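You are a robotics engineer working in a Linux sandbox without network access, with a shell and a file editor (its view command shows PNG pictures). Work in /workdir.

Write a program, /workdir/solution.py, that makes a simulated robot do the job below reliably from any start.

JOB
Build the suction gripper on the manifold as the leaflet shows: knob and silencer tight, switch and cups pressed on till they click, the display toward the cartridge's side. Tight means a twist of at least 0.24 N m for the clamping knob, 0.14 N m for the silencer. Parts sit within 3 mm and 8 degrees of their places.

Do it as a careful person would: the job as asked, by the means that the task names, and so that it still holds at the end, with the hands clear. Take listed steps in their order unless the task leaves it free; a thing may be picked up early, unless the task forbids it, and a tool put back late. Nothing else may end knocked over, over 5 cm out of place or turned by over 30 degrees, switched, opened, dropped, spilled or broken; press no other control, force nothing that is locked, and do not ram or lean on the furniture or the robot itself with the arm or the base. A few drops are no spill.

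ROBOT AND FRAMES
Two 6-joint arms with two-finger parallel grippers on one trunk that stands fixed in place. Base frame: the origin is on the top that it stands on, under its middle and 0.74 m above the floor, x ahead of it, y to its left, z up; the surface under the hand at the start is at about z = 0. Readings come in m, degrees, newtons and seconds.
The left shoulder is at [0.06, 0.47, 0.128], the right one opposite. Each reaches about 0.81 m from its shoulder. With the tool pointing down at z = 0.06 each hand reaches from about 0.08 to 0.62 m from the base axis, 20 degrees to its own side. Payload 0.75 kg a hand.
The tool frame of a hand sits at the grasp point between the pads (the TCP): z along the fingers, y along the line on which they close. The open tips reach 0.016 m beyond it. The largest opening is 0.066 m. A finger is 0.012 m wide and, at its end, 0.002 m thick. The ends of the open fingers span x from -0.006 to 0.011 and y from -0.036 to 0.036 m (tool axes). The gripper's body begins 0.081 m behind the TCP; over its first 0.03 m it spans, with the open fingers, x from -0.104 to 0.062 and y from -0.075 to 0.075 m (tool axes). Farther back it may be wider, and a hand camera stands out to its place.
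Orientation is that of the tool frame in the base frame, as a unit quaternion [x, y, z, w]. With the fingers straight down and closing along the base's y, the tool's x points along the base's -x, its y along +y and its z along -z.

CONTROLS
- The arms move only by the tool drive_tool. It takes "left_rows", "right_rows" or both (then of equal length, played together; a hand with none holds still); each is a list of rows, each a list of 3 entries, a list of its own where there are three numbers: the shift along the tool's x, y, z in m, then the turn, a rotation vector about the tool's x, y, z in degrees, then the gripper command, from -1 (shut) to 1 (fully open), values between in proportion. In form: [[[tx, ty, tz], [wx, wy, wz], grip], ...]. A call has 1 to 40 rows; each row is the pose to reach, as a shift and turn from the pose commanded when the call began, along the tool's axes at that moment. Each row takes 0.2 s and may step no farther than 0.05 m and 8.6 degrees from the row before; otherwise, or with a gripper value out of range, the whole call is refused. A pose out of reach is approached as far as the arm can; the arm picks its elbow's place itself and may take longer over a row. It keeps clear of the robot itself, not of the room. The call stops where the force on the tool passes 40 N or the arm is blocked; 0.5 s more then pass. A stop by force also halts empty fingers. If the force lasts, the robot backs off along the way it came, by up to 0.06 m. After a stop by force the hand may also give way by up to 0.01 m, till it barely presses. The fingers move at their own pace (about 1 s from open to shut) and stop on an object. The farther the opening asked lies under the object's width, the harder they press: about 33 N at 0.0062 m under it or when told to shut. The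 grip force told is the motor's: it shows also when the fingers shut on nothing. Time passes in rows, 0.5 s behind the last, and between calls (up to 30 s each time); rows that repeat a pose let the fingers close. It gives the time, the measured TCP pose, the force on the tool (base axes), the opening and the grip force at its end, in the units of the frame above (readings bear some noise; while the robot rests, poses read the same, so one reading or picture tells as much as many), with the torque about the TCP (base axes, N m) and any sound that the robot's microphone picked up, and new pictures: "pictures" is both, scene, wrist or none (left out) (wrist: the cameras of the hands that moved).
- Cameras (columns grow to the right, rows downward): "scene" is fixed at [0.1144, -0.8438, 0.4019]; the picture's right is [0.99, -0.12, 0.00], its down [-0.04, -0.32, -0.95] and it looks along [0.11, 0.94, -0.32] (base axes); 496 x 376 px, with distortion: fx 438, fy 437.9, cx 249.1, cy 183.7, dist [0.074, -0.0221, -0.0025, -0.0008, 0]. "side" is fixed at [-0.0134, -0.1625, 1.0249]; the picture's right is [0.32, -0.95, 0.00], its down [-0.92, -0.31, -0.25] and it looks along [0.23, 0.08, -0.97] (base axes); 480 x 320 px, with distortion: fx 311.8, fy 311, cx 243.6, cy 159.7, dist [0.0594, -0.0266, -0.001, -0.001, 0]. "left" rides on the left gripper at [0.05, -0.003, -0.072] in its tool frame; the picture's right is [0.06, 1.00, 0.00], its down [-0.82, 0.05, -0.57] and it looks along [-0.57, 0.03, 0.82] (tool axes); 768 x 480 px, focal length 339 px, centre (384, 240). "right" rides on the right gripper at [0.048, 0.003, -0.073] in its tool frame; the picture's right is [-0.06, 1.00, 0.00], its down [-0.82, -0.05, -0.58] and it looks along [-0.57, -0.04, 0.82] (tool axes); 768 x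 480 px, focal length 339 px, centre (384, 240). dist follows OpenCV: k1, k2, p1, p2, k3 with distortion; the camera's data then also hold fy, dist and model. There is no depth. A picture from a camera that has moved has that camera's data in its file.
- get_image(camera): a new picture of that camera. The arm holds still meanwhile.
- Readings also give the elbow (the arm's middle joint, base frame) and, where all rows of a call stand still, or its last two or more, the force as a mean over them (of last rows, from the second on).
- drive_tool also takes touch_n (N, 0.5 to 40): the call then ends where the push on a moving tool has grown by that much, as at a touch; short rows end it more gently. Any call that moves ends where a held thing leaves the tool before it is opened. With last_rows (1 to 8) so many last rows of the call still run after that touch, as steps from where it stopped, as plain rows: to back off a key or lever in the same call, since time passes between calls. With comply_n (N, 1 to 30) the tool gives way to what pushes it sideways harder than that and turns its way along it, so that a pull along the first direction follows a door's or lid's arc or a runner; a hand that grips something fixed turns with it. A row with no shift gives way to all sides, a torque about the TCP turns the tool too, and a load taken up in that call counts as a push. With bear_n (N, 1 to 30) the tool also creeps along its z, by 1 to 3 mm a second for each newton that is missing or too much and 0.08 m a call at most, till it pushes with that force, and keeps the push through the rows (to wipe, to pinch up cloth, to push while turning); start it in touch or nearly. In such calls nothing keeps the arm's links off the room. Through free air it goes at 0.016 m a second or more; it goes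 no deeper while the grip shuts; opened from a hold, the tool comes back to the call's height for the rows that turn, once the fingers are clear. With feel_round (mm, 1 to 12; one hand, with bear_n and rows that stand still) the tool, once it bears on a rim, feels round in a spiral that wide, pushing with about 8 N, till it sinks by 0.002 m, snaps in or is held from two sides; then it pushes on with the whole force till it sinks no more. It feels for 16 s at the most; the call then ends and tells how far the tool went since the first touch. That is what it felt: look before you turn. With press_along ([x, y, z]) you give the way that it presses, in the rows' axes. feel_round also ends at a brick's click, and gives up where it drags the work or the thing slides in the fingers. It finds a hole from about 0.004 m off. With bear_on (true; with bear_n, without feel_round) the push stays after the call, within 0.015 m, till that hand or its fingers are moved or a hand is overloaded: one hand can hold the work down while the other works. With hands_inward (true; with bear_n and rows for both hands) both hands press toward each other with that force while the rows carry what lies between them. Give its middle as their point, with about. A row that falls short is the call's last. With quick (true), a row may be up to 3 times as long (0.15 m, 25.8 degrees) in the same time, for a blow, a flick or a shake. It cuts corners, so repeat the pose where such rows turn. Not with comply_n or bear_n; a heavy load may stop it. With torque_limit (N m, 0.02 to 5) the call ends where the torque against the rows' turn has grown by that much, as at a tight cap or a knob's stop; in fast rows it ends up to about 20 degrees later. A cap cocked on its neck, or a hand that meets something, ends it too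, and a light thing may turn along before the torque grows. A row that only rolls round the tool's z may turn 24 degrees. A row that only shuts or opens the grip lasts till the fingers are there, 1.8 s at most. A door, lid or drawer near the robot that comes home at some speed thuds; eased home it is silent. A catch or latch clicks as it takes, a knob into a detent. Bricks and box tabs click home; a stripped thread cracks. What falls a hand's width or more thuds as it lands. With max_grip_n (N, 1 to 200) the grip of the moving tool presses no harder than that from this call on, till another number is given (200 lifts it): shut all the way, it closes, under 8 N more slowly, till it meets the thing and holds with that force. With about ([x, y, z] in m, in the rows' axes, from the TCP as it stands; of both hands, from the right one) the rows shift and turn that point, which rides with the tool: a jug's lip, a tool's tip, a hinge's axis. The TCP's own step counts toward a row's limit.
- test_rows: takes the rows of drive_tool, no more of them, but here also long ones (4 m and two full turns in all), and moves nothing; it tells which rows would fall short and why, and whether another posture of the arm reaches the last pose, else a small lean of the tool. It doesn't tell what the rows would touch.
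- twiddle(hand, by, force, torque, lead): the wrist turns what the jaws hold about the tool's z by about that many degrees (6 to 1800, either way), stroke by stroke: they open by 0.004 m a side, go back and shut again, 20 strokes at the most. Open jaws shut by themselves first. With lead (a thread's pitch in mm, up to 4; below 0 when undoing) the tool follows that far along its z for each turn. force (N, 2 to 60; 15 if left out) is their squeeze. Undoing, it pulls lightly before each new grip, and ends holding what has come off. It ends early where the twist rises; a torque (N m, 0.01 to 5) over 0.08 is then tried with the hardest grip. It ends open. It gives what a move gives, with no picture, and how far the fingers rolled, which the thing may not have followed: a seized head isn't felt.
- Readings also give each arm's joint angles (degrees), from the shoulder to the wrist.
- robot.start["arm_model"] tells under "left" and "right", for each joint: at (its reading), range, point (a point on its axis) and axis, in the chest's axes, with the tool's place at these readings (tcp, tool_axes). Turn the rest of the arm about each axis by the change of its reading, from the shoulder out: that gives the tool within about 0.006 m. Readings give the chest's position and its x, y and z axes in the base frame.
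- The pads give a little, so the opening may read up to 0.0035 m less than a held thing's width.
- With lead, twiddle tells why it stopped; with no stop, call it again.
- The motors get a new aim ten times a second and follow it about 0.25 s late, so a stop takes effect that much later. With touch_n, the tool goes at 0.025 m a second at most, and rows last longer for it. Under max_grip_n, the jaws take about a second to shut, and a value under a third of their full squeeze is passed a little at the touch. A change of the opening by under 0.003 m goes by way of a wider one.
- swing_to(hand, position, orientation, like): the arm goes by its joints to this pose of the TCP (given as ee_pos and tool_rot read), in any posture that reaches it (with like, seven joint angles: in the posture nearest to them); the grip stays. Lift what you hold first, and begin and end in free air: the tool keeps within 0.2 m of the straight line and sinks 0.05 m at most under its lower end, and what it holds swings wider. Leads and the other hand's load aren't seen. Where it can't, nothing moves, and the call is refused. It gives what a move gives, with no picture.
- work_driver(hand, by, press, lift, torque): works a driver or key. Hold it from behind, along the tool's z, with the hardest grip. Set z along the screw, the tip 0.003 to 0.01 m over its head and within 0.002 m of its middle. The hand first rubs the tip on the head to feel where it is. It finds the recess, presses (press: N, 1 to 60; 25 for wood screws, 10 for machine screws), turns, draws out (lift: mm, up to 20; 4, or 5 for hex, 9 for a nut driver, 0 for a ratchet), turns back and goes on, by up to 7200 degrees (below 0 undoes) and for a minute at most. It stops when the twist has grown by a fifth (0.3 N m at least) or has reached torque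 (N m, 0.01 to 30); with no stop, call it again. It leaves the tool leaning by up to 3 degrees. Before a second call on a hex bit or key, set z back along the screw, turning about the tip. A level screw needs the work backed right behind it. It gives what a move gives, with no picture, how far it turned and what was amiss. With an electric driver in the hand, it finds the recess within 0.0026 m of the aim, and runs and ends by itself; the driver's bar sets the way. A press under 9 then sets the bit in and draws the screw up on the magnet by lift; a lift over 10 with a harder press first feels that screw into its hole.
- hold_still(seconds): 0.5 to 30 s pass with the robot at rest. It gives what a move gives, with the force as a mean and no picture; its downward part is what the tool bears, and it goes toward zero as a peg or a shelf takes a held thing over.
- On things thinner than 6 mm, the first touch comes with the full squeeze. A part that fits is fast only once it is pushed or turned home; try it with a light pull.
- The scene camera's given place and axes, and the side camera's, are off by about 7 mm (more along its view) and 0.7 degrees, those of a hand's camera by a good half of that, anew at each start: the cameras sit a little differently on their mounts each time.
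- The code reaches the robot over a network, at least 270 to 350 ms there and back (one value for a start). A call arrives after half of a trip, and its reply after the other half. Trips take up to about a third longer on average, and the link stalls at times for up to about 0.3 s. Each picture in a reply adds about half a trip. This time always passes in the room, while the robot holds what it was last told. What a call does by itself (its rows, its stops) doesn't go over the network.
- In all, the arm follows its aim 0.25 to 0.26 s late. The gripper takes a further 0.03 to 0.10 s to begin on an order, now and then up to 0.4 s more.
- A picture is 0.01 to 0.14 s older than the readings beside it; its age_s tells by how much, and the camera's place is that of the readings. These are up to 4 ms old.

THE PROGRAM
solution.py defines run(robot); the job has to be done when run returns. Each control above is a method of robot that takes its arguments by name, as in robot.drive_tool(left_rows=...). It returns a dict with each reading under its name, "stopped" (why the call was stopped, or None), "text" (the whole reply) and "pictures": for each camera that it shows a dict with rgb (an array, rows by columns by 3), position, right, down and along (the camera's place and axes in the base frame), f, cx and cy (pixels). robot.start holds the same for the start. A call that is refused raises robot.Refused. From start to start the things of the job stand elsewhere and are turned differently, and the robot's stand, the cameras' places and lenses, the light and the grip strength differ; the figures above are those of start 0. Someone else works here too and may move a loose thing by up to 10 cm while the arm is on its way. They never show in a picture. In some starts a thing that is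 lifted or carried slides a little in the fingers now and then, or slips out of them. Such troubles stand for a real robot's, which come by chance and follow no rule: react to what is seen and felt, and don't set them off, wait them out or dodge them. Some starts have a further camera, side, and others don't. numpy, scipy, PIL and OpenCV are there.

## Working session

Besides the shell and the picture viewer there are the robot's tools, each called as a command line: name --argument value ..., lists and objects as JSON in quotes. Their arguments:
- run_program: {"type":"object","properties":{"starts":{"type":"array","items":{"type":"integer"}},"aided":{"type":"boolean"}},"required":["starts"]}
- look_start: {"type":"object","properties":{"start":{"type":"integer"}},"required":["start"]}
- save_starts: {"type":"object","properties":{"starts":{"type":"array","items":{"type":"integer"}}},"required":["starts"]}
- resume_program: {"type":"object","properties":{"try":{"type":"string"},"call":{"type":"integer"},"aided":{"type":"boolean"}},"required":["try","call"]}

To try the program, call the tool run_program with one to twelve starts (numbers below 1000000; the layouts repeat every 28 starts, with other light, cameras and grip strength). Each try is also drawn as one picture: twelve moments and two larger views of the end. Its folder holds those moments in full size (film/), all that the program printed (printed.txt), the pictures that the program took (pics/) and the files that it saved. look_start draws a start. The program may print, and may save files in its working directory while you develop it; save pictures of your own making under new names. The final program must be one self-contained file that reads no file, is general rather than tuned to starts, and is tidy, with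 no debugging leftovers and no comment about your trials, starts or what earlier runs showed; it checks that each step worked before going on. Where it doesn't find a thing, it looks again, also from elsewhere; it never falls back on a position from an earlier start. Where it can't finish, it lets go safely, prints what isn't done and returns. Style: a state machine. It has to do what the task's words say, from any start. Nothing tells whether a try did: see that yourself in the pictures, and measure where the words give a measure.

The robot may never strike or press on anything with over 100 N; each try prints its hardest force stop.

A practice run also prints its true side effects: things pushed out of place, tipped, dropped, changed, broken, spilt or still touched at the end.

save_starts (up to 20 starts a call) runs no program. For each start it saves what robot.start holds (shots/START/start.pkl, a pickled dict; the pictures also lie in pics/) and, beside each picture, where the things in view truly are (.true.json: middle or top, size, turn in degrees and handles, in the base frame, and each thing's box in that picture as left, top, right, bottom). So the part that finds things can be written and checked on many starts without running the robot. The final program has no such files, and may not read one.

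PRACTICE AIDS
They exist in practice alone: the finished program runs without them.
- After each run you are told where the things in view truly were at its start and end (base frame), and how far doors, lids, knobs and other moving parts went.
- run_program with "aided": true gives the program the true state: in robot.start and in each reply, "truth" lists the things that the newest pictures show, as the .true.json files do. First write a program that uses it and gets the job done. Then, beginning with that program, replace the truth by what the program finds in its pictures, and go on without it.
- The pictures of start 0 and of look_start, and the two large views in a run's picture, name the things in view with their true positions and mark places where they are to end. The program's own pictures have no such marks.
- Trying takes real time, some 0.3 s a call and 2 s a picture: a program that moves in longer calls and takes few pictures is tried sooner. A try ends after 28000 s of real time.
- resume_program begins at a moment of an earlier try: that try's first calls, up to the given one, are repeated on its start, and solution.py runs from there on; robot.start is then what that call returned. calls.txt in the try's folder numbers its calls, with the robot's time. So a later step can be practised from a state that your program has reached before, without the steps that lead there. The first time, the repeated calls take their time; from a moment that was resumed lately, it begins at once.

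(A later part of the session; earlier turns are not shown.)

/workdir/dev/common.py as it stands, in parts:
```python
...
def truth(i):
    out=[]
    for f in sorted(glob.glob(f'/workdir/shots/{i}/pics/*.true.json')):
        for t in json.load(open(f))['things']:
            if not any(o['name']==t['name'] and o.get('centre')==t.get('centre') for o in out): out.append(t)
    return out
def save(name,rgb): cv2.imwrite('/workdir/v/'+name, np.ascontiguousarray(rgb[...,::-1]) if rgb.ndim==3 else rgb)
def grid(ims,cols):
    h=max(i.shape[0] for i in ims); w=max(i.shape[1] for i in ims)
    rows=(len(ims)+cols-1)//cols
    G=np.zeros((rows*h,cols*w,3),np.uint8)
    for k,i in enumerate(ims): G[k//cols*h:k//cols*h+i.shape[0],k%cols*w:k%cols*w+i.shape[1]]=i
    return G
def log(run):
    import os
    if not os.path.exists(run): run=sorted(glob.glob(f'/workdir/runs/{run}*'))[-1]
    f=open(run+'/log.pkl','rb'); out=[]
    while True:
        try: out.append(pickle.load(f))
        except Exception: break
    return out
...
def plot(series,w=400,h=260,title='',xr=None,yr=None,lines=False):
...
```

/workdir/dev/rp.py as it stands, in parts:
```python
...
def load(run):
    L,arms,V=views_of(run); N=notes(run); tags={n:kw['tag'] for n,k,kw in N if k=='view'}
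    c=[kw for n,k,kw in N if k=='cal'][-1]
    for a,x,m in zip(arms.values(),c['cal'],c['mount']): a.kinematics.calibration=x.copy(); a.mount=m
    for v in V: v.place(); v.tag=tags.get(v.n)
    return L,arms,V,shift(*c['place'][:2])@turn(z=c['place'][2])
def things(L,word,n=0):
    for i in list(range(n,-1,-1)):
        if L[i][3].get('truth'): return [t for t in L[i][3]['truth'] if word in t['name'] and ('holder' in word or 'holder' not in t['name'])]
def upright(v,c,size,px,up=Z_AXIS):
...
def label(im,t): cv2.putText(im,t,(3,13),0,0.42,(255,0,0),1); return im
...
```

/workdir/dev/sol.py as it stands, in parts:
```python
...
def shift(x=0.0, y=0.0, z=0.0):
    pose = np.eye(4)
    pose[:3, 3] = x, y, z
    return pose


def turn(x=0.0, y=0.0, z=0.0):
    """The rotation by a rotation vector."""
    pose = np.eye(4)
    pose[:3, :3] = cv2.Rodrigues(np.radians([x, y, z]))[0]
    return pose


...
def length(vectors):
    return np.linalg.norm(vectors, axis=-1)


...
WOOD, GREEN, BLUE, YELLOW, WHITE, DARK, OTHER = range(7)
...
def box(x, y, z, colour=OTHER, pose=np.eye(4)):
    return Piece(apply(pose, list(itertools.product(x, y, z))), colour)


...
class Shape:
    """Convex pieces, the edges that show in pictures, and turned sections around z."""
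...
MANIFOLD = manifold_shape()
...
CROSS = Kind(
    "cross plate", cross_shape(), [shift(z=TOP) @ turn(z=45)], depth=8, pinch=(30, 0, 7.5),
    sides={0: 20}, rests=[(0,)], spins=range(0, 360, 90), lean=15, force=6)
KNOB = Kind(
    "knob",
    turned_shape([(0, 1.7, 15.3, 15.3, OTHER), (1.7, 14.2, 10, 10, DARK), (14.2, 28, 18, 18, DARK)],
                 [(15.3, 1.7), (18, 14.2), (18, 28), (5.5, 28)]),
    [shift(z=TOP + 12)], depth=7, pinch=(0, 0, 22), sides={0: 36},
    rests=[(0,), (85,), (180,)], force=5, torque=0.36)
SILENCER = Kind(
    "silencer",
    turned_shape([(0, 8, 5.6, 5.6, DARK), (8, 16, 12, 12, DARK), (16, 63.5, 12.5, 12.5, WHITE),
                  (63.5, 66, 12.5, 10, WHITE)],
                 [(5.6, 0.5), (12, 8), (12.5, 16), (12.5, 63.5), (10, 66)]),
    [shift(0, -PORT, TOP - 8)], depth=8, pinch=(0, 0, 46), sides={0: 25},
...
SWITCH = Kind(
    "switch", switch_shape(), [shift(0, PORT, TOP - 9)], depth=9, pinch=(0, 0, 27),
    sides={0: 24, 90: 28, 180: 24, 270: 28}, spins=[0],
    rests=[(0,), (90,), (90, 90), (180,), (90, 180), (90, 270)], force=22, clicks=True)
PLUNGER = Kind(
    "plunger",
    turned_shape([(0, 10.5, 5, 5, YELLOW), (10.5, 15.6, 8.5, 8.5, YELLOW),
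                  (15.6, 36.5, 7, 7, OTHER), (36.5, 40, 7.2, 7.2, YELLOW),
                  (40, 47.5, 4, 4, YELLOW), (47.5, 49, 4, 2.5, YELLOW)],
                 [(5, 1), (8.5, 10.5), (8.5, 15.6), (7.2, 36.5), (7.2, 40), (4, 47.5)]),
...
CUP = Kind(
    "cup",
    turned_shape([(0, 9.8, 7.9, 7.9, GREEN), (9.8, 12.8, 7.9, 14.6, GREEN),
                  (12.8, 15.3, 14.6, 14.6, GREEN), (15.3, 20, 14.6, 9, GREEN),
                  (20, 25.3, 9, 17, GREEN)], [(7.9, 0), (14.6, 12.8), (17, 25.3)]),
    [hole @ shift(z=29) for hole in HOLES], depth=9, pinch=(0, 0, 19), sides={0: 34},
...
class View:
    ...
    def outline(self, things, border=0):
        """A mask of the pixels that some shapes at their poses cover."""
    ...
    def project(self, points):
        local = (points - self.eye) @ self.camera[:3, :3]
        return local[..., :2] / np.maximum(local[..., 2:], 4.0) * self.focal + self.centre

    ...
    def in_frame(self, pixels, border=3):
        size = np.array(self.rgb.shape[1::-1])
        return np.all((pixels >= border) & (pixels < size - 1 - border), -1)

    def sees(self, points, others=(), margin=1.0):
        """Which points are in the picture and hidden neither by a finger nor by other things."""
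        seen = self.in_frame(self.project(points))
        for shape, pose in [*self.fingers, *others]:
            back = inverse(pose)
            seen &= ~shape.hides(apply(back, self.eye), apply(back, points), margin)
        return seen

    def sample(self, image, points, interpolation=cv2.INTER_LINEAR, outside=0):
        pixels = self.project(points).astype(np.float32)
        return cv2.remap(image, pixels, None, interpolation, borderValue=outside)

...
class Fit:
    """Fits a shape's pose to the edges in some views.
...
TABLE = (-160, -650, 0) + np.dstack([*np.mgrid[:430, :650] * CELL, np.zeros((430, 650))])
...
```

```bash
cd /workdir && cat dev/build.py dev/harness.py dev/common.py dev/rp.py dev/t10.py
```

```text
import sys,glob,re
def source(final=False,extra=None):
    parts=[open(f).read().strip('\n') for f in sorted(glob.glob('/workdir/src/p*.py'))]
    s='\n\n\n'.join(parts)+'\n'
    if final: return ''.join(l for l in s.splitlines(True) if not l.rstrip().endswith('#dbg'))
    s+='\n\n'+open('/workdir/dev/harness.py').read()
    if extra: s+='\n\n'+open(extra).read()
    return s+'\n\nif "run" in globals(): run = _wrap(run)\n'
if __name__=='__main__':
    a=sys.argv[1] if len(sys.argv)>1 else None
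    s=source(a=='final',None if a=='final' else a); compile(s,'solution.py','exec'); open('/workdir/solution.py','w').write(s); open('/workdir/dev/sol.py','w').write(source()); print(len(s.splitlines()),'lines')
import pickle as _pk, time as _time, traceback as _tb
np.set_printoptions(precision=2, suppress=True, linewidth=220)
_S = {'log': None, 'notes': None, 'txt': None, 't': 0, 't0': _time.time()}
class _Log:
    def __init__(s, robot):
        s._r = robot; s.start = robot.start; s.Refused = robot.Refused; s._f = open('log.pkl', 'wb'); s._n = -1; s.truth = robot.start.get('truth')
        s._put('start', {}, robot.start)
    def _put(s, name, kw, r):
        q = dict(r); s._n += 1; _S['t'] = r.get('time', _S['t']); s.truth = r.get('truth') or s.truth
        q['pictures'] = {c: {**{k: v for k, v in p.items() if k != 'rgb'}, 'png': cv2.imencode('.png', p['rgb'])[1]} for c, p in (r.get('pictures') or {}).items()}
        _pk.dump((s._n, name, kw, q), s._f); s._f.flush()
        ex = [l for l in r['text'].split('\n') if not re.match(r'(time|left_|right_|chest|left joints|right joints|taken|every row)', l)]
        if ex: say('   >>', name, ' | '.join(ex)[:330])
    def __getattr__(s, name):
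        fn = getattr(s._r, name)
        def call(**kw):
            try: r = fn(**kw)
            except s.Refused as e: say('REFUSED', name, e); raise
            s._put(name, kw, r); return r
        return call
def say(*a):
    if _S['txt']: print('[%d %.0fs]' % (_S['log']._n if _S['log'] else 0, _S['t']), *[round(float(x), 2) if isinstance(x, (float, np.floating)) else x for x in a], file=_S['txt'], flush=True)
def note(kind, **kw):
    if _S['notes']: _pk.dump((_S['log']._n, kind, kw), _S['notes']); _S['notes'].flush()
def true_things(word): return [t for t in (_S['log'].truth or []) if word in t['name'] and 'holder' not in t['name']] if _S['log'] else []
def _wrap(fn):
    def run(robot):
        _S['txt'] = open('dbg.txt', 'w'); _S['notes'] = open('notes.pkl', 'wb'); _S['log'] = _Log(robot); _S['t0'] = _time.time()
        try: fn(_S['log'])
        except Exception: say(_tb.format_exc()); print(_tb.format_exc()[-400:])
        say('real', _time.time() - _S['t0'], 'cpu', _time.process_time())
    return run
def TRUE_CLUTTER():
    m = np.zeros(TABLE.shape[:2], bool)
    for t in _S['log'].truth:
        if 'holder' in t['name']:
            q = abs((TABLE - np.array(t['centre']) * 1000) @ turn(z=t['yaw'])[:3, :3]); m |= (q[..., 0] < t['size'][0] * 500) & (q[..., 1] < t['size'][1] * 500)
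    return m
def TRUE_SEARCH(scene):
    scene.things = [t for t in scene.things if t.seat is not None]
    for kind in KINDS:
        for t in true_things(kind.name):
            c = np.array(t['centre']) * 1000
            if any(o.kind is kind and length(o.middle - c) < 25 for o in scene.things): continue
            tilt = t.get('tilt', 0); views = sorted([v for v in scene.views if v.sees(c[None], scene.solids(), 8).all() and v.in_frame(v.project(c), 30)], key=lambda v: length(v.eye - c))[:1]
            if kind is CARTRIDGE: rests, yaws = kind.rests[:1], range(0, 360, 90)
            elif tilt < 30: rests, yaws = kind.rests[:1], [90]
            else: rests, yaws = kind.rests[1:], range(0, 360, 90)
            G = [Thing(kind, shift(*c[:2], c[2] - apply(r, kind.shape.middle)[2]) @ turn(z=t['yaw'] + y) @ r) for r in rests for y in yaws]
            g = max(G, key=lambda g: sum(scene.refit(g, v).quality for v in views)); scene.things.append(g)
def TRUE_REPORT(scene, thing):
    T = true_things(thing.kind.name)
    if not T: return
    h = [t for t in _S['log'].start['truth'] if 'plunger holder' in t['name']][0]['centre']; m = np.round((scene.manifold[:2, 3] - (26, 0)) / 50) * 50 + (26, 0)
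    t = min(T, key=lambda t: length(np.array(t['centre']) * 1000 - thing.middle))
    want = apply(shift(*m) @ thing.kind.seats[thing.seat], thing.kind.shape.middle) if thing.seat is not None else thing.middle
    say('TRUTH', thing.kind.name, np.array(t['centre']) * 1000 - want, 'yaw', t['yaw'], 'tilt', t.get('tilt', 0))
import pickle, json, glob, numpy as np, cv2
def start(i): return pickle.load(open(f'/workdir/shots/{i}/start.pkl','rb'))
def truth(i):
    out=[]
    for f in sorted(glob.glob(f'/workdir/shots/{i}/pics/*.true.json')):
        for t in json.load(open(f))['things']:
            if not any(o['name']==t['name'] and o.get('centre')==t.get('centre') for o in out): out.append(t)
    return out
def save(name,rgb): cv2.imwrite('/workdir/v/'+name, np.ascontiguousarray(rgb[...,::-1]) if rgb.ndim==3 else rgb)
def grid(ims,cols):
    h=max(i.shape[0] for i in ims); w=max(i.shape[1] for i in ims)
    rows=(len(ims)+cols-1)//cols
    G=np.zeros((rows*h,cols*w,3),np.uint8)
    for k,i in enumerate(ims): G[k//cols*h:k//cols*h+i.shape[0],k%cols*w:k%cols*w+i.shape[1]]=i
    return G
def log(run):
    import os
    if not os.path.exists(run): run=sorted(glob.glob(f'/workdir/runs/{run}*'))[-1]
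    f=open(run+'/log.pkl','rb'); out=[]
    while True:
        try: out.append(pickle.load(f))
        except Exception: break
    return out
def rgb(p):
    if 'rgb' not in p: p['rgb']=cv2.imdecode(p['png'],1)
    return p['rgb']
import re
def extra(text):
    return [l for l in text.split('\n') if not re.match(r'(time|left_|right_|chest|left joints|right joints)',l)]
def project(p,X):
    X=np.asarray(X,float); Rm=np.array([p['right'],p['down'],p['along']]); c=(X-p['position'])@Rm.T
    x,y=c[...,0]/c[...,2],c[...,1]/c[...,2]
    if 'dist' in p:
        k1,k2,p1,p2,k3=p['dist']; r2=np.minimum(x*x+y*y,1.5); g=1+k1*r2+k2*r2*r2
        x,y=x*g+2*p1*x*y+p2*(r2+2*x*x), y*g+p1*(r2+2*y*y)+2*p2*x*y
    return np.stack([x*p['f']+p['cx'],y*p.get('fy',p['f'])+p['cy']],-1)
def ortho(p,z=0,x0=0.7,x1=-0.1,y0=0.6,y1=-0.55,res=0.002):
    X,Y=np.meshgrid(np.arange(x0,x1,-res),np.arange(y0,y1,-res),indexing='ij')
    uv=project(p,np.stack([X,Y,X*0+z],-1)).astype(np.float32)
    return cv2.remap(rgb(p),uv[...,0],uv[...,1],cv2.INTER_LINEAR)
def pic(L,n): return list(L[n][3]['pictures'].values())[0]
def crop(im,x0,y0,w,h,z,ticks=20,gamma=1.0):
    c=cv2.resize(np.ascontiguousarray(im[y0:y0+h,x0:x0+w]),None,fx=z,fy=z,interpolation=cv2.INTER_CUBIC)
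    if gamma!=1: c=(255*(c/255.)**gamma).astype(np.uint8)
    if ticks:
        for x in range(-(-x0//ticks)*ticks,x0+w,ticks):
            X=int((x-x0+.5)*z); cv2.line(c,(X,0),(X,6),(0,255,255)); cv2.putText(c,str(x),(X-12,17),0,0.38,(0,255,255))
        for y in range(-(-y0//ticks)*ticks,y0+h,ticks):
            Y=int((y-y0+.5)*z); cv2.line(c,(0,Y),(6,Y),(0,255,255)); cv2.putText(c,str(y),(7,Y+4),0,0.38,(0,255,255))
    return c
def plot(series,w=400,h=260,title='',xr=None,yr=None,lines=False):
    im=np.full((h,w,3),255,np.uint8); X=np.concatenate([np.ravel(s[0]) for s in series]); Y=np.concatenate([np.ravel(s[1]) for s in series])
    xr=xr or (X.min(),X.max()+1e-9); yr=yr or (Y.min(),Y.max()+1e-9)
    f=lambda x,y:(int(40+(x-xr[0])/(xr[1]-xr[0])*(w-50)),int(h-22-(y-yr[0])/(yr[1]-yr[0])*(h-42)))
    for k in range(5):
        x=xr[0]+(xr[1]-xr[0])*k/4; y=yr[0]+(yr[1]-yr[0])*k/4
        cv2.line(im,f(x,yr[0]),f(x,yr[1]),(225,225,225)); cv2.line(im,f(xr[0],y),f(xr[1],y),(225,225,225))
        cv2.putText(im,f'{x:.3g}',(f(x,y)[0]-14,h-6),0,0.35,(0,0,0)); cv2.putText(im,f'{y:.3g}',(0,f(x,y)[1]+3),0,0.35,(0,0,0))
    if yr[0]<0<yr[1]: cv2.line(im,f(xr[0],0),f(xr[1],0),(120,120,120))
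    for s,c in zip(series,[(220,0,0),(0,140,0),(0,0,230),(230,140,0),(160,0,200),(0,170,190),(0,0,0)]*9):
        P=[f(x,y) for x,y in zip(np.ravel(s[0]),np.ravel(s[1]))]
        for i,p in enumerate(P):
            cv2.circle(im,p,2,c,-1)
            if lines and i: cv2.line(im,P[i-1],p,c)
    cv2.putText(im,title,(45,13),0,0.45,(0,0,0)); return im
"""offline replay helpers"""
from common import *
import sol as S
from sol import *
class FakeRobot:
    def __init__(s,st): s.start=st
def views_of(run):
    L=log(run); st=L[0][3]; arms={s:Arm(FakeRobot(st),s) for s in MIRROR}; V=[]
    for n,name,kw,r in L[1:]:
        if 'left_ee_pos' in r:
            for a in arms.values(): a.read(r)
        for c,p in r['pictures'].items():
            if c in arms:
                rgb(p); v=View(arms[c],p); v.n=n; V.append(v)
    return L,arms,V
def notes(run):
    import os
    if not os.path.exists(run): run=sorted(glob.glob(f'/workdir/runs/{run}*'))[-1]
    f=open(run+'/notes.pkl','rb'); out=[]
    while True:
        try: out.append(pickle.load(f))
        except Exception: break
    return out
def load(run):
    L,arms,V=views_of(run); N=notes(run); tags={n:kw['tag'] for n,k,kw in N if k=='view'}
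    c=[kw for n,k,kw in N if k=='cal'][-1]
    for a,x,m in zip(arms.values(),c['cal'],c['mount']): a.kinematics.calibration=x.copy(); a.mount=m
    for v in V: v.place(); v.tag=tags.get(v.n)
    return L,arms,V,shift(*c['place'][:2])@turn(z=c['place'][2])
def things(L,word,n=0):
    for i in list(range(n,-1,-1)):
        if L[i][3].get('truth'): return [t for t in L[i][3]['truth'] if word in t['name'] and ('holder' in word or 'holder' not in t['name'])]
def upright(v,c,size,px,up=Z_AXIS):
    "virtual camera looking at c with 'up' up; size in mm at c"
    d=unit(c-v.eye); r=unit(np.cross(d,up)); u=np.cross(r,d); g=(np.arange(px)-(px-1)/2)*size/px
    P=c+r*g[None,:,None]-u*g[:,None,None]
    im=v.sample(v.rgb,P,cv2.INTER_CUBIC)
    def proj(X):
        ray=X-v.eye; q=v.eye+ray*(length(c-v.eye)/(ray@d))[...,None]-c
        return np.stack([q@r,-q@u],-1)*px/size+(px-1)/2
    return im,proj
def dots(im,P,col=(255,0,0)):
    for p in P.reshape(-1,2):
        x,y=int(round(p[0])),int(round(p[1]))
        if 0<=x<im.shape[1] and 0<=y<im.shape[0]: im[y,x]=col
def label(im,t): cv2.putText(im,t,(3,13),0,0.42,(255,0,0),1); return im
def sheet(run,ns,size=None,px=380,cols=4,name='a.png'):
    "pictures of calls ns with the noted fits drawn in"
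    L,arms,V,M=load(run); N=notes(run); ims=[]; SH={k.name:k.shape for k in KINDS}; SH['manifold']=MANIFOLD
    for v in V:
        if v.n not in ns: continue
        T=[t for n,k,kw in N if n==v.n and k=='view' for t in kw.get('things',[])]
        x0,y0,w,h=size or (0,0,768,480); z=px/w; im=cv2.resize(v.rgb[y0:y0+h,x0:x0+w],None,fx=z,fy=z,interpolation=cv2.INTER_CUBIC if z>1 else cv2.INTER_AREA)
        for (nm,pose),col in zip(T,[(255,0,0),(0,255,255)]*20):
            e=SH[nm].edges_from(apply(inverse(pose),v.eye)); P=apply(pose,e[:,:3]); P=(v.project(P[v.sees(P)])-(x0,y0)+.5)*z-.5
            for d in ((0,0),(1,0),(0,1),(1,1)): dots(im,P+d-.5,col)
        ims.append(label(im,str(v.n)))
    if name: save(name,grid(ims,cols))
    return ims
from rp import *
ims=[]
for i in range(28):
    st=start(i)
    for c in ('left','right'):
        im=st['pictures'][c]['rgb']; m=np.median(im[:160].reshape(-1,3),0); ims.append((m.sum(),label(cv2.resize(im,(192,120),interpolation=cv2.INTER_AREA),f'{i}{c[0]} {m.astype(int)}')))
ims.sort(key=lambda x:x[0]); save('a.png',grid([i for _,i in ims],8))
for run in ('008_start19','008_start10','009_start18'):
    L,arms,V,M=load(run); print(run,[tuple(np.median(v.rgb[:160].reshape(-1,3),0).astype(int).tolist()) for v in V[:48:3]])
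```

```bash
cd /workdir && ls runs/009_start18 runs/009_start18/pics | head -40; cat runs/009_start18/printed.txt | tail -30; ls v | head -100
```

```text
runs/009_start18:
calls.txt
dbg.txt
film
film.png
log.pkl
notes.pkl
pics
printed.txt
solution.py

runs/009_start18/pics:
000_left.json
000_left.png
000_right.json
000_right.png
000_scene.json
000_scene.png
000_side.json
000_side.png
009_left.json
009_left.png
011_left.json
011_left.png
014_left.json
014_left.png
016_left.json
016_left.png
019_left.json
019_left.png
021_left.json
021_left.png
024_left.json
024_left.png
026_left.json
026_left.png
029_left.json
029_left.png
031_left.json
031_left.png
setback: the knob is not where it was
setback: the cup is not where it was
a.png
b.png
```

```bash
cd /workdir/dev && cat > t11.py <<'E'
from rp import *
import sys
L,arms,V,M=load(sys.argv[1])
ims=[label(cv2.resize(v.rgb,(384,240),interpolation=cv2.INTER_AREA),f'{v.n} {v.tag}') for v in V if v.tag=='survey']
save('a.png',grid(ims,4))
E
python3 t11.py 009_start18; cat ../runs/009_start18/dbg.txt | grep -v steer | sed -n 1,75p
```

```text
[0 0s] STATE survey None
[70 145s] STATE choose None
[70 145s] PLAN knob left seat None cost 7.05 [ 0.   48.    0.04  0.  ] from [454. 150.  14.] to [146.   0.   0.]
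[70 145s] STATE reach knob
[74 159s] sight 0.12 109 [-5.45  0.88 -0.08  0.05  0.02 -0.  ]
[74 159s] SETBACK the knob is not where it was
[74 159s] STATE recover knob
[77 164s] STATE choose knob
[77 164s] PLAN cartridge left seat 0 cost 3.24 [-67.5   31.     1.32   1.92] from [339. 352.  15.] to [401.88 144.99  39.3 ]
[77 164s] STATE reach cartridge
[79 171s] sight 0.95 108 [  7.93  -4.36  -0.85  -2.27 -10.48   0.9 ]
[79 171s] STATE grasp cartridge
[82 176s] sight 0.8 100 [ 0.32 -0.34  1.06  0.07  0.32  0.01]
[85 181s] gripped 20.5 22.0
[86 182s] held 0.77 80 [ 1.92 -0.06  0.33  0.05  0.25  0.11] open 20.5
[86 182s] STATE carry cartridge
[88 188s] STATE align cartridge
[89 189s] held 0.83 80 [-0.09  0.04 -0.04 -0.07 -0.05 -0.16] open 20.5
[89 189s] base 0.82 68 [-0.22 -0.43  0.53 -0.41  0.12  0.55]
[94 196s] held 0.78 79 [ 0.01  0.01 -0.01 -0.01 -0.07 -0.02] open 20.5
[94 196s] base 0.83 64 [-0.46 -0.52  0.46 -0.42  0.11  0.55]
[97 200s] aligned [-0.11 -0.1  52.22  0.84 -0.05  0.44] F [-0.4  0.1  0.6] open 20.5
[97 200s] STATE insert cartridge
[98 202s] entered [-0.45 -0.56 46.41  1.4  -0.08  0.55] F [-4.4  5.2 -0.5] open 20.5
[99 203s] slid [-0.56 -0.34 33.53  1.53 -0.05  0.47] F [-3.1  4.1 -2.1] open 20.5
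[100 204s] slid [-0.85 -0.29 22.66  1.31 -0.03  0.44] F [-3.5  3.7 -2.2] open 20.5
[101 206s] slid [-0.95 -0.31 10.98  1.   -0.01  0.26] F [-5.8  4.7 -1.1] open 20.5
[102 207s] slid [-0.76 -0.36  0.96  0.82  0.14 -0.  ] F [-6.6  7.2  0. ] open 20.5
[103 208s] held 0.3 79 [ 0.17  0.09 -0.23 -0.16  0.44 -0.39] open 20.5
[103 208s] base 0.69 50 [ 1.21 -0.43 -0.04 -0.15  0.17  0.22]
[103 208s] seen [-0.08 -0.12  2.29  1.17 -0.03 -0.11] F [-6.1  6.6 -0.5] open 20.5
[103 208s] STATE press cartridge
[104 210s] pressed [-0.4  -0.02  1.5   1.17  0.08 -0.11] F [-9.4  8.9  1. ] open 20.5
[105 211s] pressed [-0.5  -0.12  1.49  1.17  0.08 -0.11] F [-11.8   9.4   3.5] open 20.5
[106 212s] pressed [-0.39 -0.22  1.49  1.17 -0.03 -0.11] F [-14.   10.3   3.3] open 20.5
[107 214s] eased [-0.36  0.14  1.48  1.31 -0.16 -0.21] F [-5.1  6.8  3.9] open 20.5
[108 215s] held 0.26 79 [ 0.22  0.17 -0.39 -0.26  0.35 -0.63] open 20.5
[108 215s] base 0.67 51 [ 1.75 -0.13 -0.14 -0.14  0.15  0.19]
[108 215s] seen [-0.3  -0.13  2.03  1.34 -0.02 -0.2 ] F [-6.1  6.4  2.1] open 20.5
[108 215s] STATE release cartridge
[109 217s] let go [-0.3  -0.05  2.03  1.22 -0.02 -0.23] F [ 0.3 -0.7  0.7] open 35.5
[110 219s] STATE check cartridge
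[112 222s] TRUTH cartridge [ 4.   0.  -0.3] yaw -90.0 tilt 11
[112 222s] sight 0.57 52 [-1.59  0.26 -1.05 -0.02  0.14  0.91]
[112 222s] STATE choose cartridge
[112 222s] PLAN cross plate left seat 0 cost 1.83 [ 7.5  51.    0.52  1.31] from [382. 402.   6.] to [383.88 145.11  58.  ]
[112 222s] STATE reach cross plate
[114 229s] sight 0.88 192 [ 7.29 -4.18 -1.1  -0.08  0.19 -0.8 ]
[114 229s] STATE grasp cross plate
[117 234s] sight 0.82 199 [ 0.43 -0.23 -0.22  0.11 -0.    0.06]
[124 243s] gripped 19.6 20.0
[125 244s] held 0.79 164 [ 0.97 -0.16 -0.11 -0.08  0.12 -0.11] open 19.6
[125 244s] STATE carry cross plate
[127 250s] STATE align cross plate
[128 251s] held 0.75 165 [-0.02  0.02  0.    0.01  0.1  -0.01] open 19.6
[128 251s] base 0.8 60 [-0.24 -0.09  0.48 -0.07  0.28 -0.6 ]
[130 255s] held 0.78 164 [ 0.01  0.01 -0.01  0.03 -0.05  0.02] open 19.6
[130 255s] base 0.75 59 [-0.12 -0.12  0.05 -0.2   0.32 -0.37]
[131 256s] aligned [ 0.26 -0.04  9.96 -0.03  0.52 -0.36] F [-2.5  2.9 -1.3] open 19.6
[131 256s] STATE insert cross plate
[132 258s] entered [ 0.06  0.08  2.43 -0.01  1.38 -0.35] F [-2.8  3.  -2.6] open 19.6
[133 259s] down [ 0.38  0.01  1.48 -0.05  1.49 -0.35] F [-5.7  6.1  1. ] open 19.6
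[134 260s] held 0.77 164 [ 0.01 -0.03  0.    0.04 -0.06  0.03] open 19.6
[134 260s] base 0.49 55 [-0.55  0.1   0.39 -0.09 -0.06  0.42]
[134 260s] seen [ 0.82  0.11  1.11 -0.43  1.62 -1.17] F [-5.3  5.8  1.2] open 19.6
[134 260s] STATE press cross plate
[135 262s] pressed [ 0.79  0.1   1.17 -0.47  1.73 -1.17] F [-5.9  6.   4.4] open 19.6
[136 263s] pressed [ 0.79  0.01  1.06 -0.48  1.73 -1.02] F [-6.2  5.8  4.3] open 19.6
[137 264s] pressed [ 0.72  0.07  1.05 -0.48  1.73 -1.02] F [-2.7  2.4  5. ] open 19.6
[138 265s] eased [ 0.86  0.08  1.05 -0.48  1.73 -1.02] F [-5.1  4.9 -0.6] open 19.6
[139 266s] held 0.78 162 [ 0.01  0.02 -0.04  0.08 -0.28  0.02] open 19.6
[139 266s] base 0.68 54 [-0.15 -0.22  0.26 -0.05  0.25  0.03]
[139 266s] seen [ 0.41  0.06  1.06 -0.37  1.19 -0.65] F [-4.6  5.1  0.7] open 19.6
[139 266s] STATE release cross plate
[140 268s] let go [ 0.85  0.8   0.82 -0.22  1.13 -0.65] F [-3.   2.3  0.7] open 34.6
```

View /workdir/v/a.png

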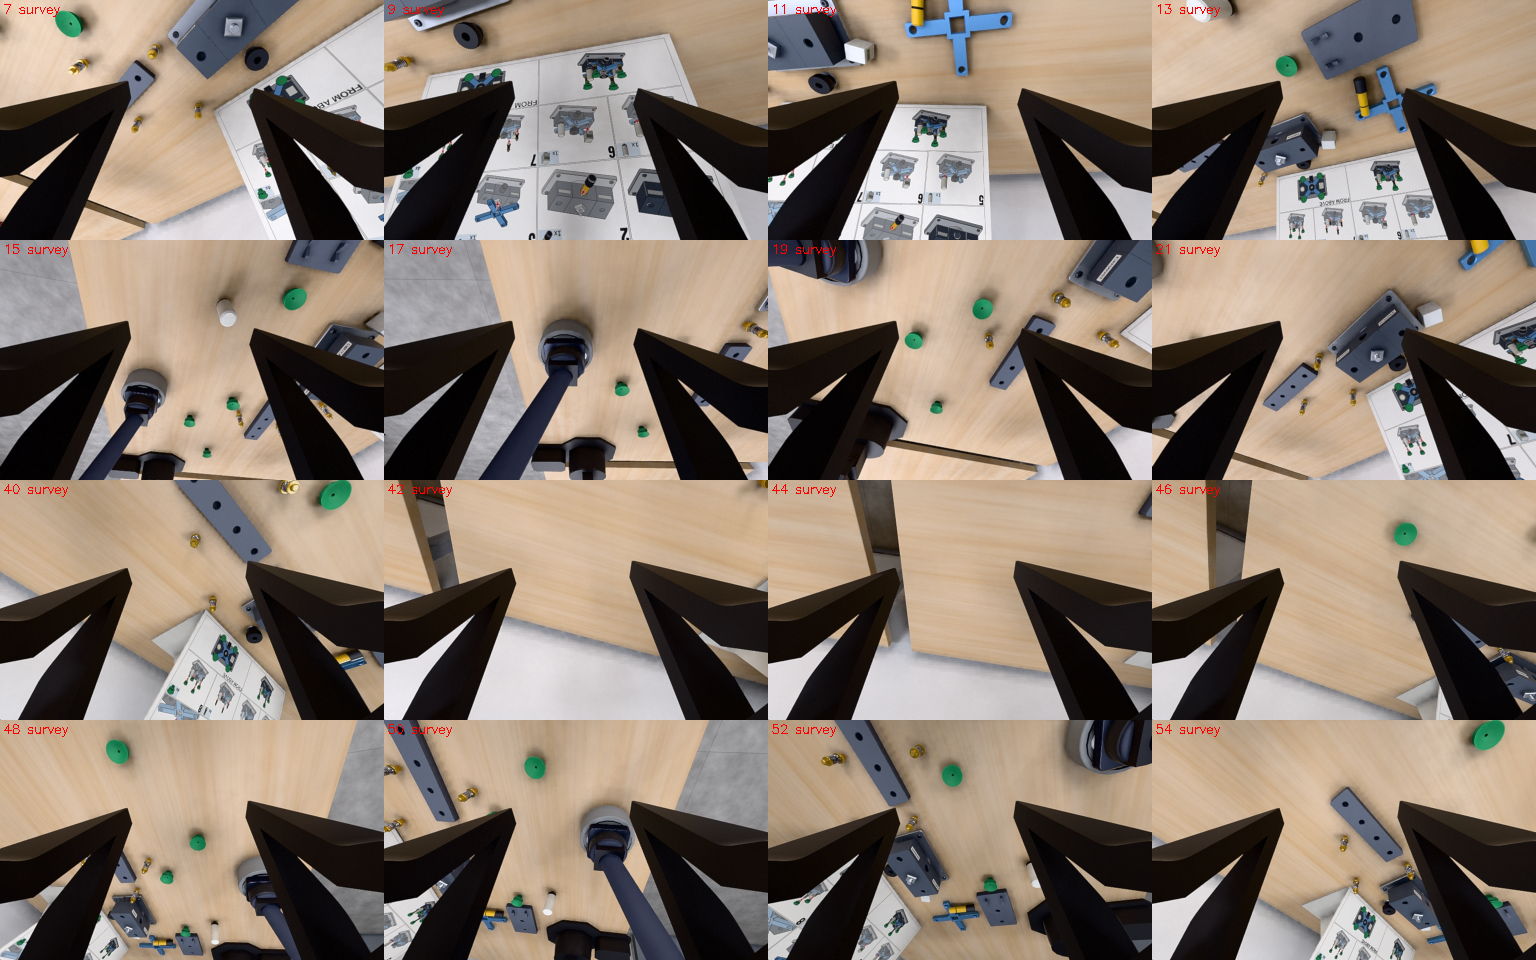

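View /workdir/runs/009_start18/film.png

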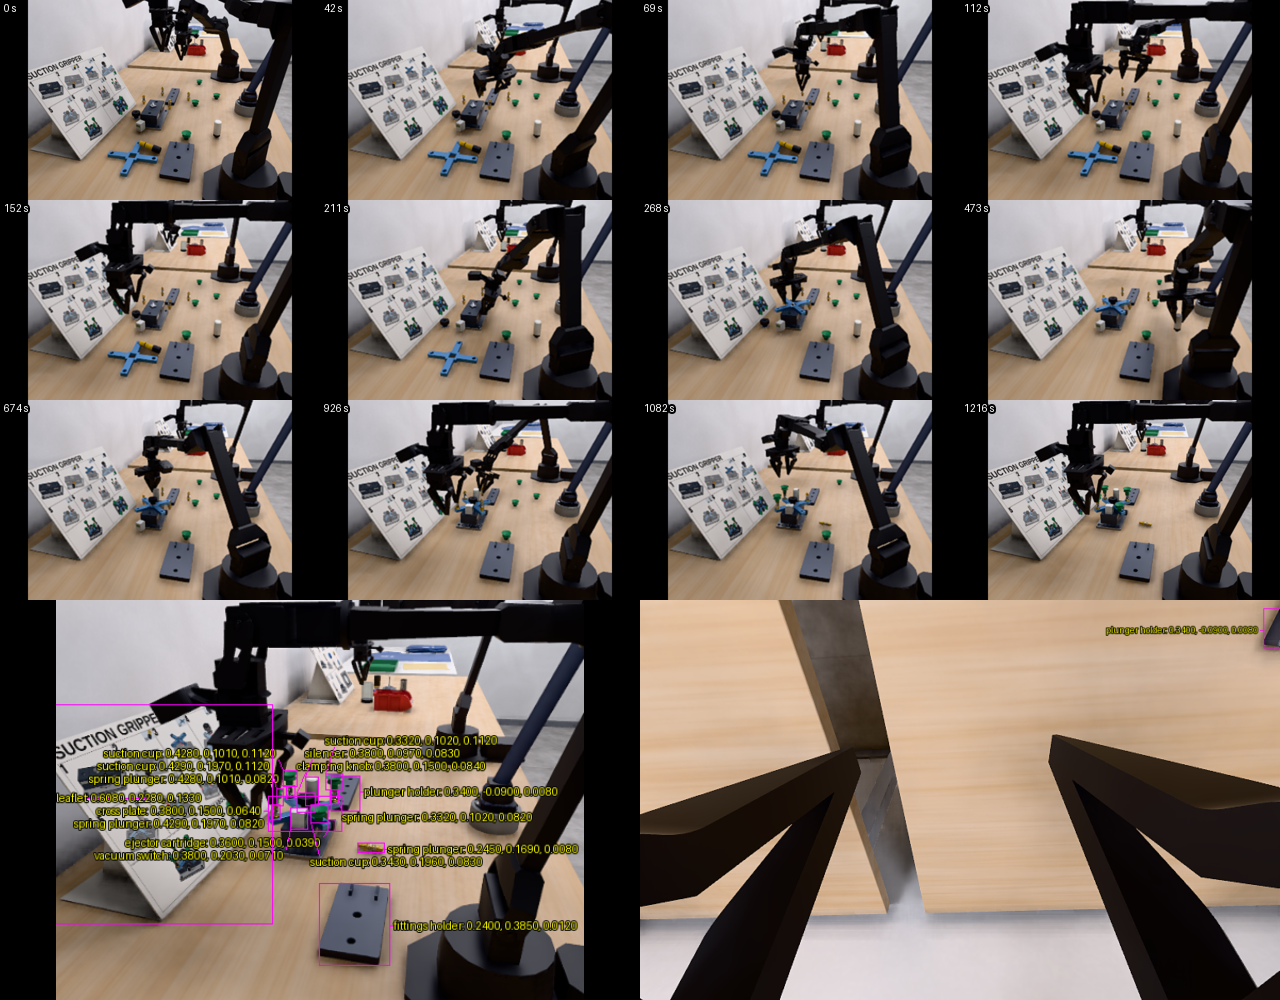

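```bash
cd /workdir/dev && cat > t12.py <<'E'
from rp import *
import sys
RUNS=['008_start5','008_start10','008_start16','008_start18','008_start19','009_start8','009_start12','009_start18']
ims=[]
for run in RUNS:
    L,arms,V,M=load(run); V=[v for v in V if v.tag in('survey','calib')] or V[:32]
    row=[]
    for w,cnt in (('cartridge',1),('knob',1),('silencer',1),('switch',1),('plunger',1),('cup',1)):
        for t in things(L,w)[:cnt]:
            c=np.array(t['centre'])*1000
            vs=sorted([v for v in V if v.sees(c[None],[(MANIFOLD,M)],10).all() and v.in_frame(v.project(c),25)],key=lambda v:length(v.eye-c))
            for v in vs[:2]:
                im,_=upright(v,c,110,128); row.append(label(im,'%d %s'%(length(v.eye-c),v.arm.side[0])))
            row+= [np.zeros((128,128,3),np.uint8)]*(2-len(vs[:2]))
    ims+=row
save('a.png',grid(ims,12))
for i in range(28):
    T=truth(i); print(i,[(t['name'].split()[-1],int(t['centre'][2]*1000),t.get('tilt')) for t in T if ('cartridge' in t['name'] and t['centre'][2]>0.0115) or (any(w in t['name'] for w in('knob','silencer','switch','spring','cup','cross')) and t.get('tilt',0)>3)],end='; ')
P=np.array([t['centre'] for i in range(28) for t in truth(i) if any(w in t['name'] for w in('cartridge','knob','silencer','switch','spring','cup','cross'))])*1000
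print(P.min(0),P.max(0))
save('b.png',plot([(-P[:,1],P[:,0])],700,450))
E
python3 t12.py
```

```text
0 [('switch', 14, 90)]; 1 [('switch', 12, 90)]; 2 [('cartridge', 17, 13)]; 3 []; 4 []; 5 [('switch', 12, 90)]; 6 []; 7 []; 8 []; 9 []; 10 [('switch', 14, 90)]; 11 []; 12 []; 13 []; 14 []; 15 []; 16 []; 17 [('cartridge', 22, 12)]; 18 [('cartridge', 15, 13)]; 19 [('cartridge', 24, 12), ('plunger', 8, 93), ('plunger', 8, 93), ('silencer', 12, 90)]; 20 []; 21 []; 22 []; 23 []; 24 []; 25 []; 26 []; 27 []; [ -43. -492.    6.] [606. 485.  33.]
```

View /workdir/v/a.png

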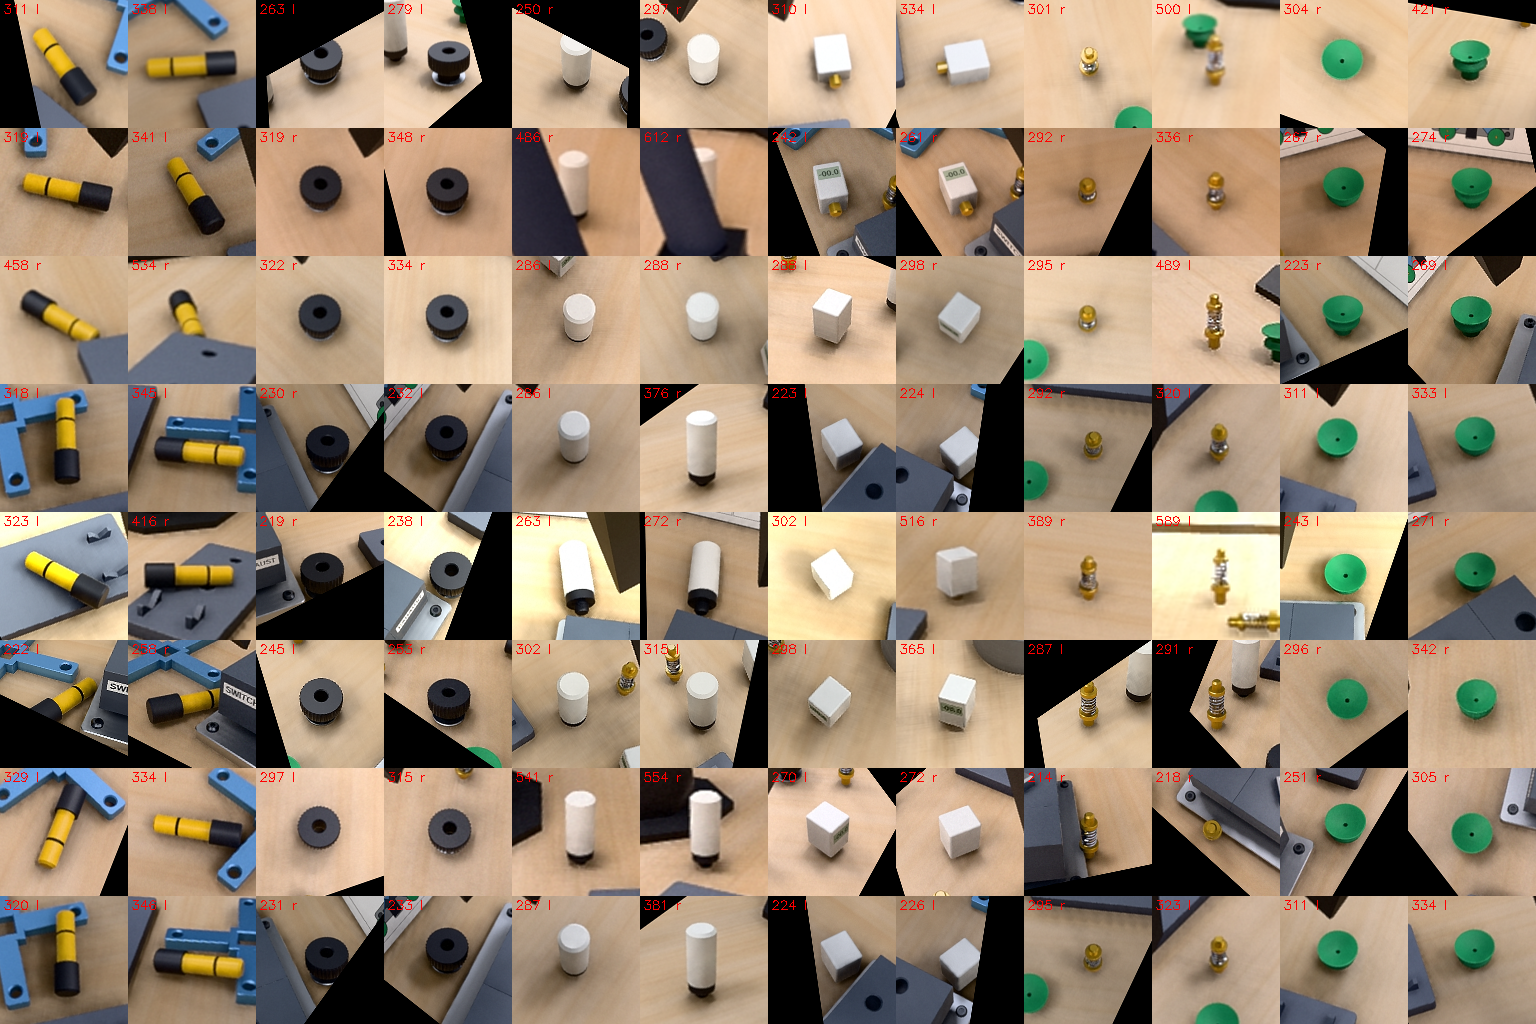

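View /workdir/v/b.png

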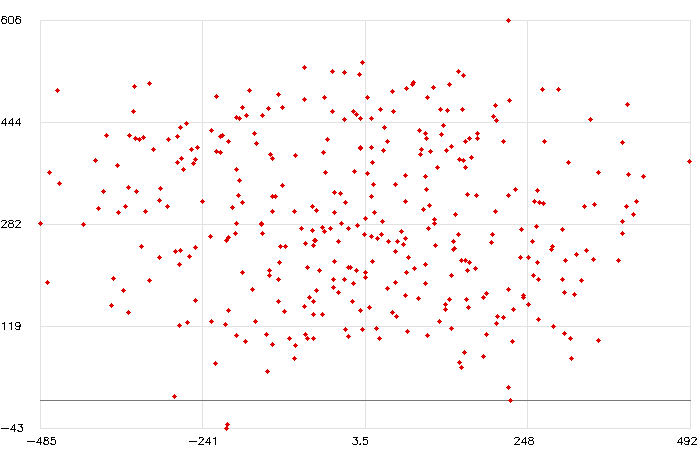

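```bash
cd /workdir/dev && cat > t13.py <<'E'
from rp import *
import sys
RUNS=['008_start5','008_start10','008_start16','008_start18','008_start19','009_start8','009_start12']
D={k:[] for k in ('wood','green','blue','yellow','white','dark','grey')}; rng=np.random.default_rng(0)
for run in RUNS:
    L,arms,V,M=load(run)
    wood={}
    for a in arms.values():
        px=[]
        for v in [v for v in V if v.arm is a][:8]:
            g=TABLE[130:330:4,100:550:4]; ok=v.sample(v.clear.astype(np.uint8),g,cv2.INTER_NEAREST)>0; px.append(v.sample(v.smooth,g)[ok])
        wood[a]=np.median(np.concatenate(px),0)
    print(run,list(wood.values()))
    def add(name,v,m):
        p=cv2.GaussianBlur(v.rgb,(0,0),1)[m&v.clear].astype(float)
        if len(p): D[name].append(np.log((p[rng.integers(0,len(p),25)]+12)/(wood[v.arm]+12)))
    for kind,name in ((CUP,'green'),(CROSS,'blue'),(PLUNGER,'yellow'),(SILENCER,'white'),(SWITCH,'white'),(KNOB,'dark')):
        for t in things(L,kind.name)[:2]:
            if t.get('tilt',0)>5: continue
            c=np.array(t['centre'])*1000; pose=shift(*c[:2])@turn(z=t['yaw']+90)@kind.rests[0]
            vs=sorted([v for v in V if v.sees(c[None],[(MANIFOLD,M)],15).all() and v.in_frame(v.project(c),25)],key=lambda v:length(v.eye-c))
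            for v in vs[:7]:
                f=Fit([v],kind.shape,pose,shift(*c),(6,6,1,.1,.1,3),reaches=(16,14,10,6,4,3,2))
                if f.quality<0.6: continue
                col={'green':GREEN,'blue':BLUE,'yellow':YELLOW,'white':WHITE,'dark':DARK}[name]
                ps=[p for p in kind.shape.pieces if p.colour==col]
                if kind is PLUNGER: ps=ps[2:]
                add(name,v,cv2.erode(v.outline([(Shape(ps),f.pose)]),np.ones((3,3)))>0)
                add('wood',v,(v.outline([(kind.shape,f.pose)],7)>0)&(v.outline([(kind.shape,f.pose),(MANIFOLD,M)],3)==0))
    for v in V[:32]: add('grey',v,v.outline([(Shape([box((-28,28),(20,44),(57,58))]),M)])>0)
D={k:np.concatenate(x) for k,x in D.items()}
order=['wood','green','blue','yellow','white','grey','dark']
f=lambda fx,fy,t,xr,yr:plot([(fx(D[k]),fy(D[k])) for k in order],760,520,t,xr,yr)
save('a.png',grid([f(lambda d:d[:,2]-d[:,0],lambda d:d[:,1]-d[:,2],'x=b-r y=g-b',(-1.5,2.5),(-1,2)),f(lambda d:d[:,2]-d[:,0],lambda d:d[:,1],'x=b-r y=g',(-.6,1.4),(-3,1)),
 f(lambda d:d[:,2]-d[:,0],lambda d:d[:,1]-d[:,2],'x=b-r y=g-b',(-.8,.8),(-.4,.8)),f(lambda d:d[:,1]-d[:,2],lambda d:d[:,1],'x=g-b y=g',(-.6,1.4),(-3,1))],2))
E
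python3 t13.py
```

```text
008_start5 [array([221., 192., 163.]), array([231., 199., 163.])]
008_start10 [array([175., 148., 121.]), array([182., 142., 109.])]
008_start16 [array([217., 182., 149.]), array([199., 173., 142.])]
008_start18 [array([197., 171., 147.]), array([193., 168., 140.])]
008_start19 [array([254., 254., 210.]), array([196., 165., 133.])]
009_start8 [array([198., 171., 138.]), array([186., 157., 126.])]
009_start12 [array([203., 171., 144.]), array([199., 166., 136.])]
```

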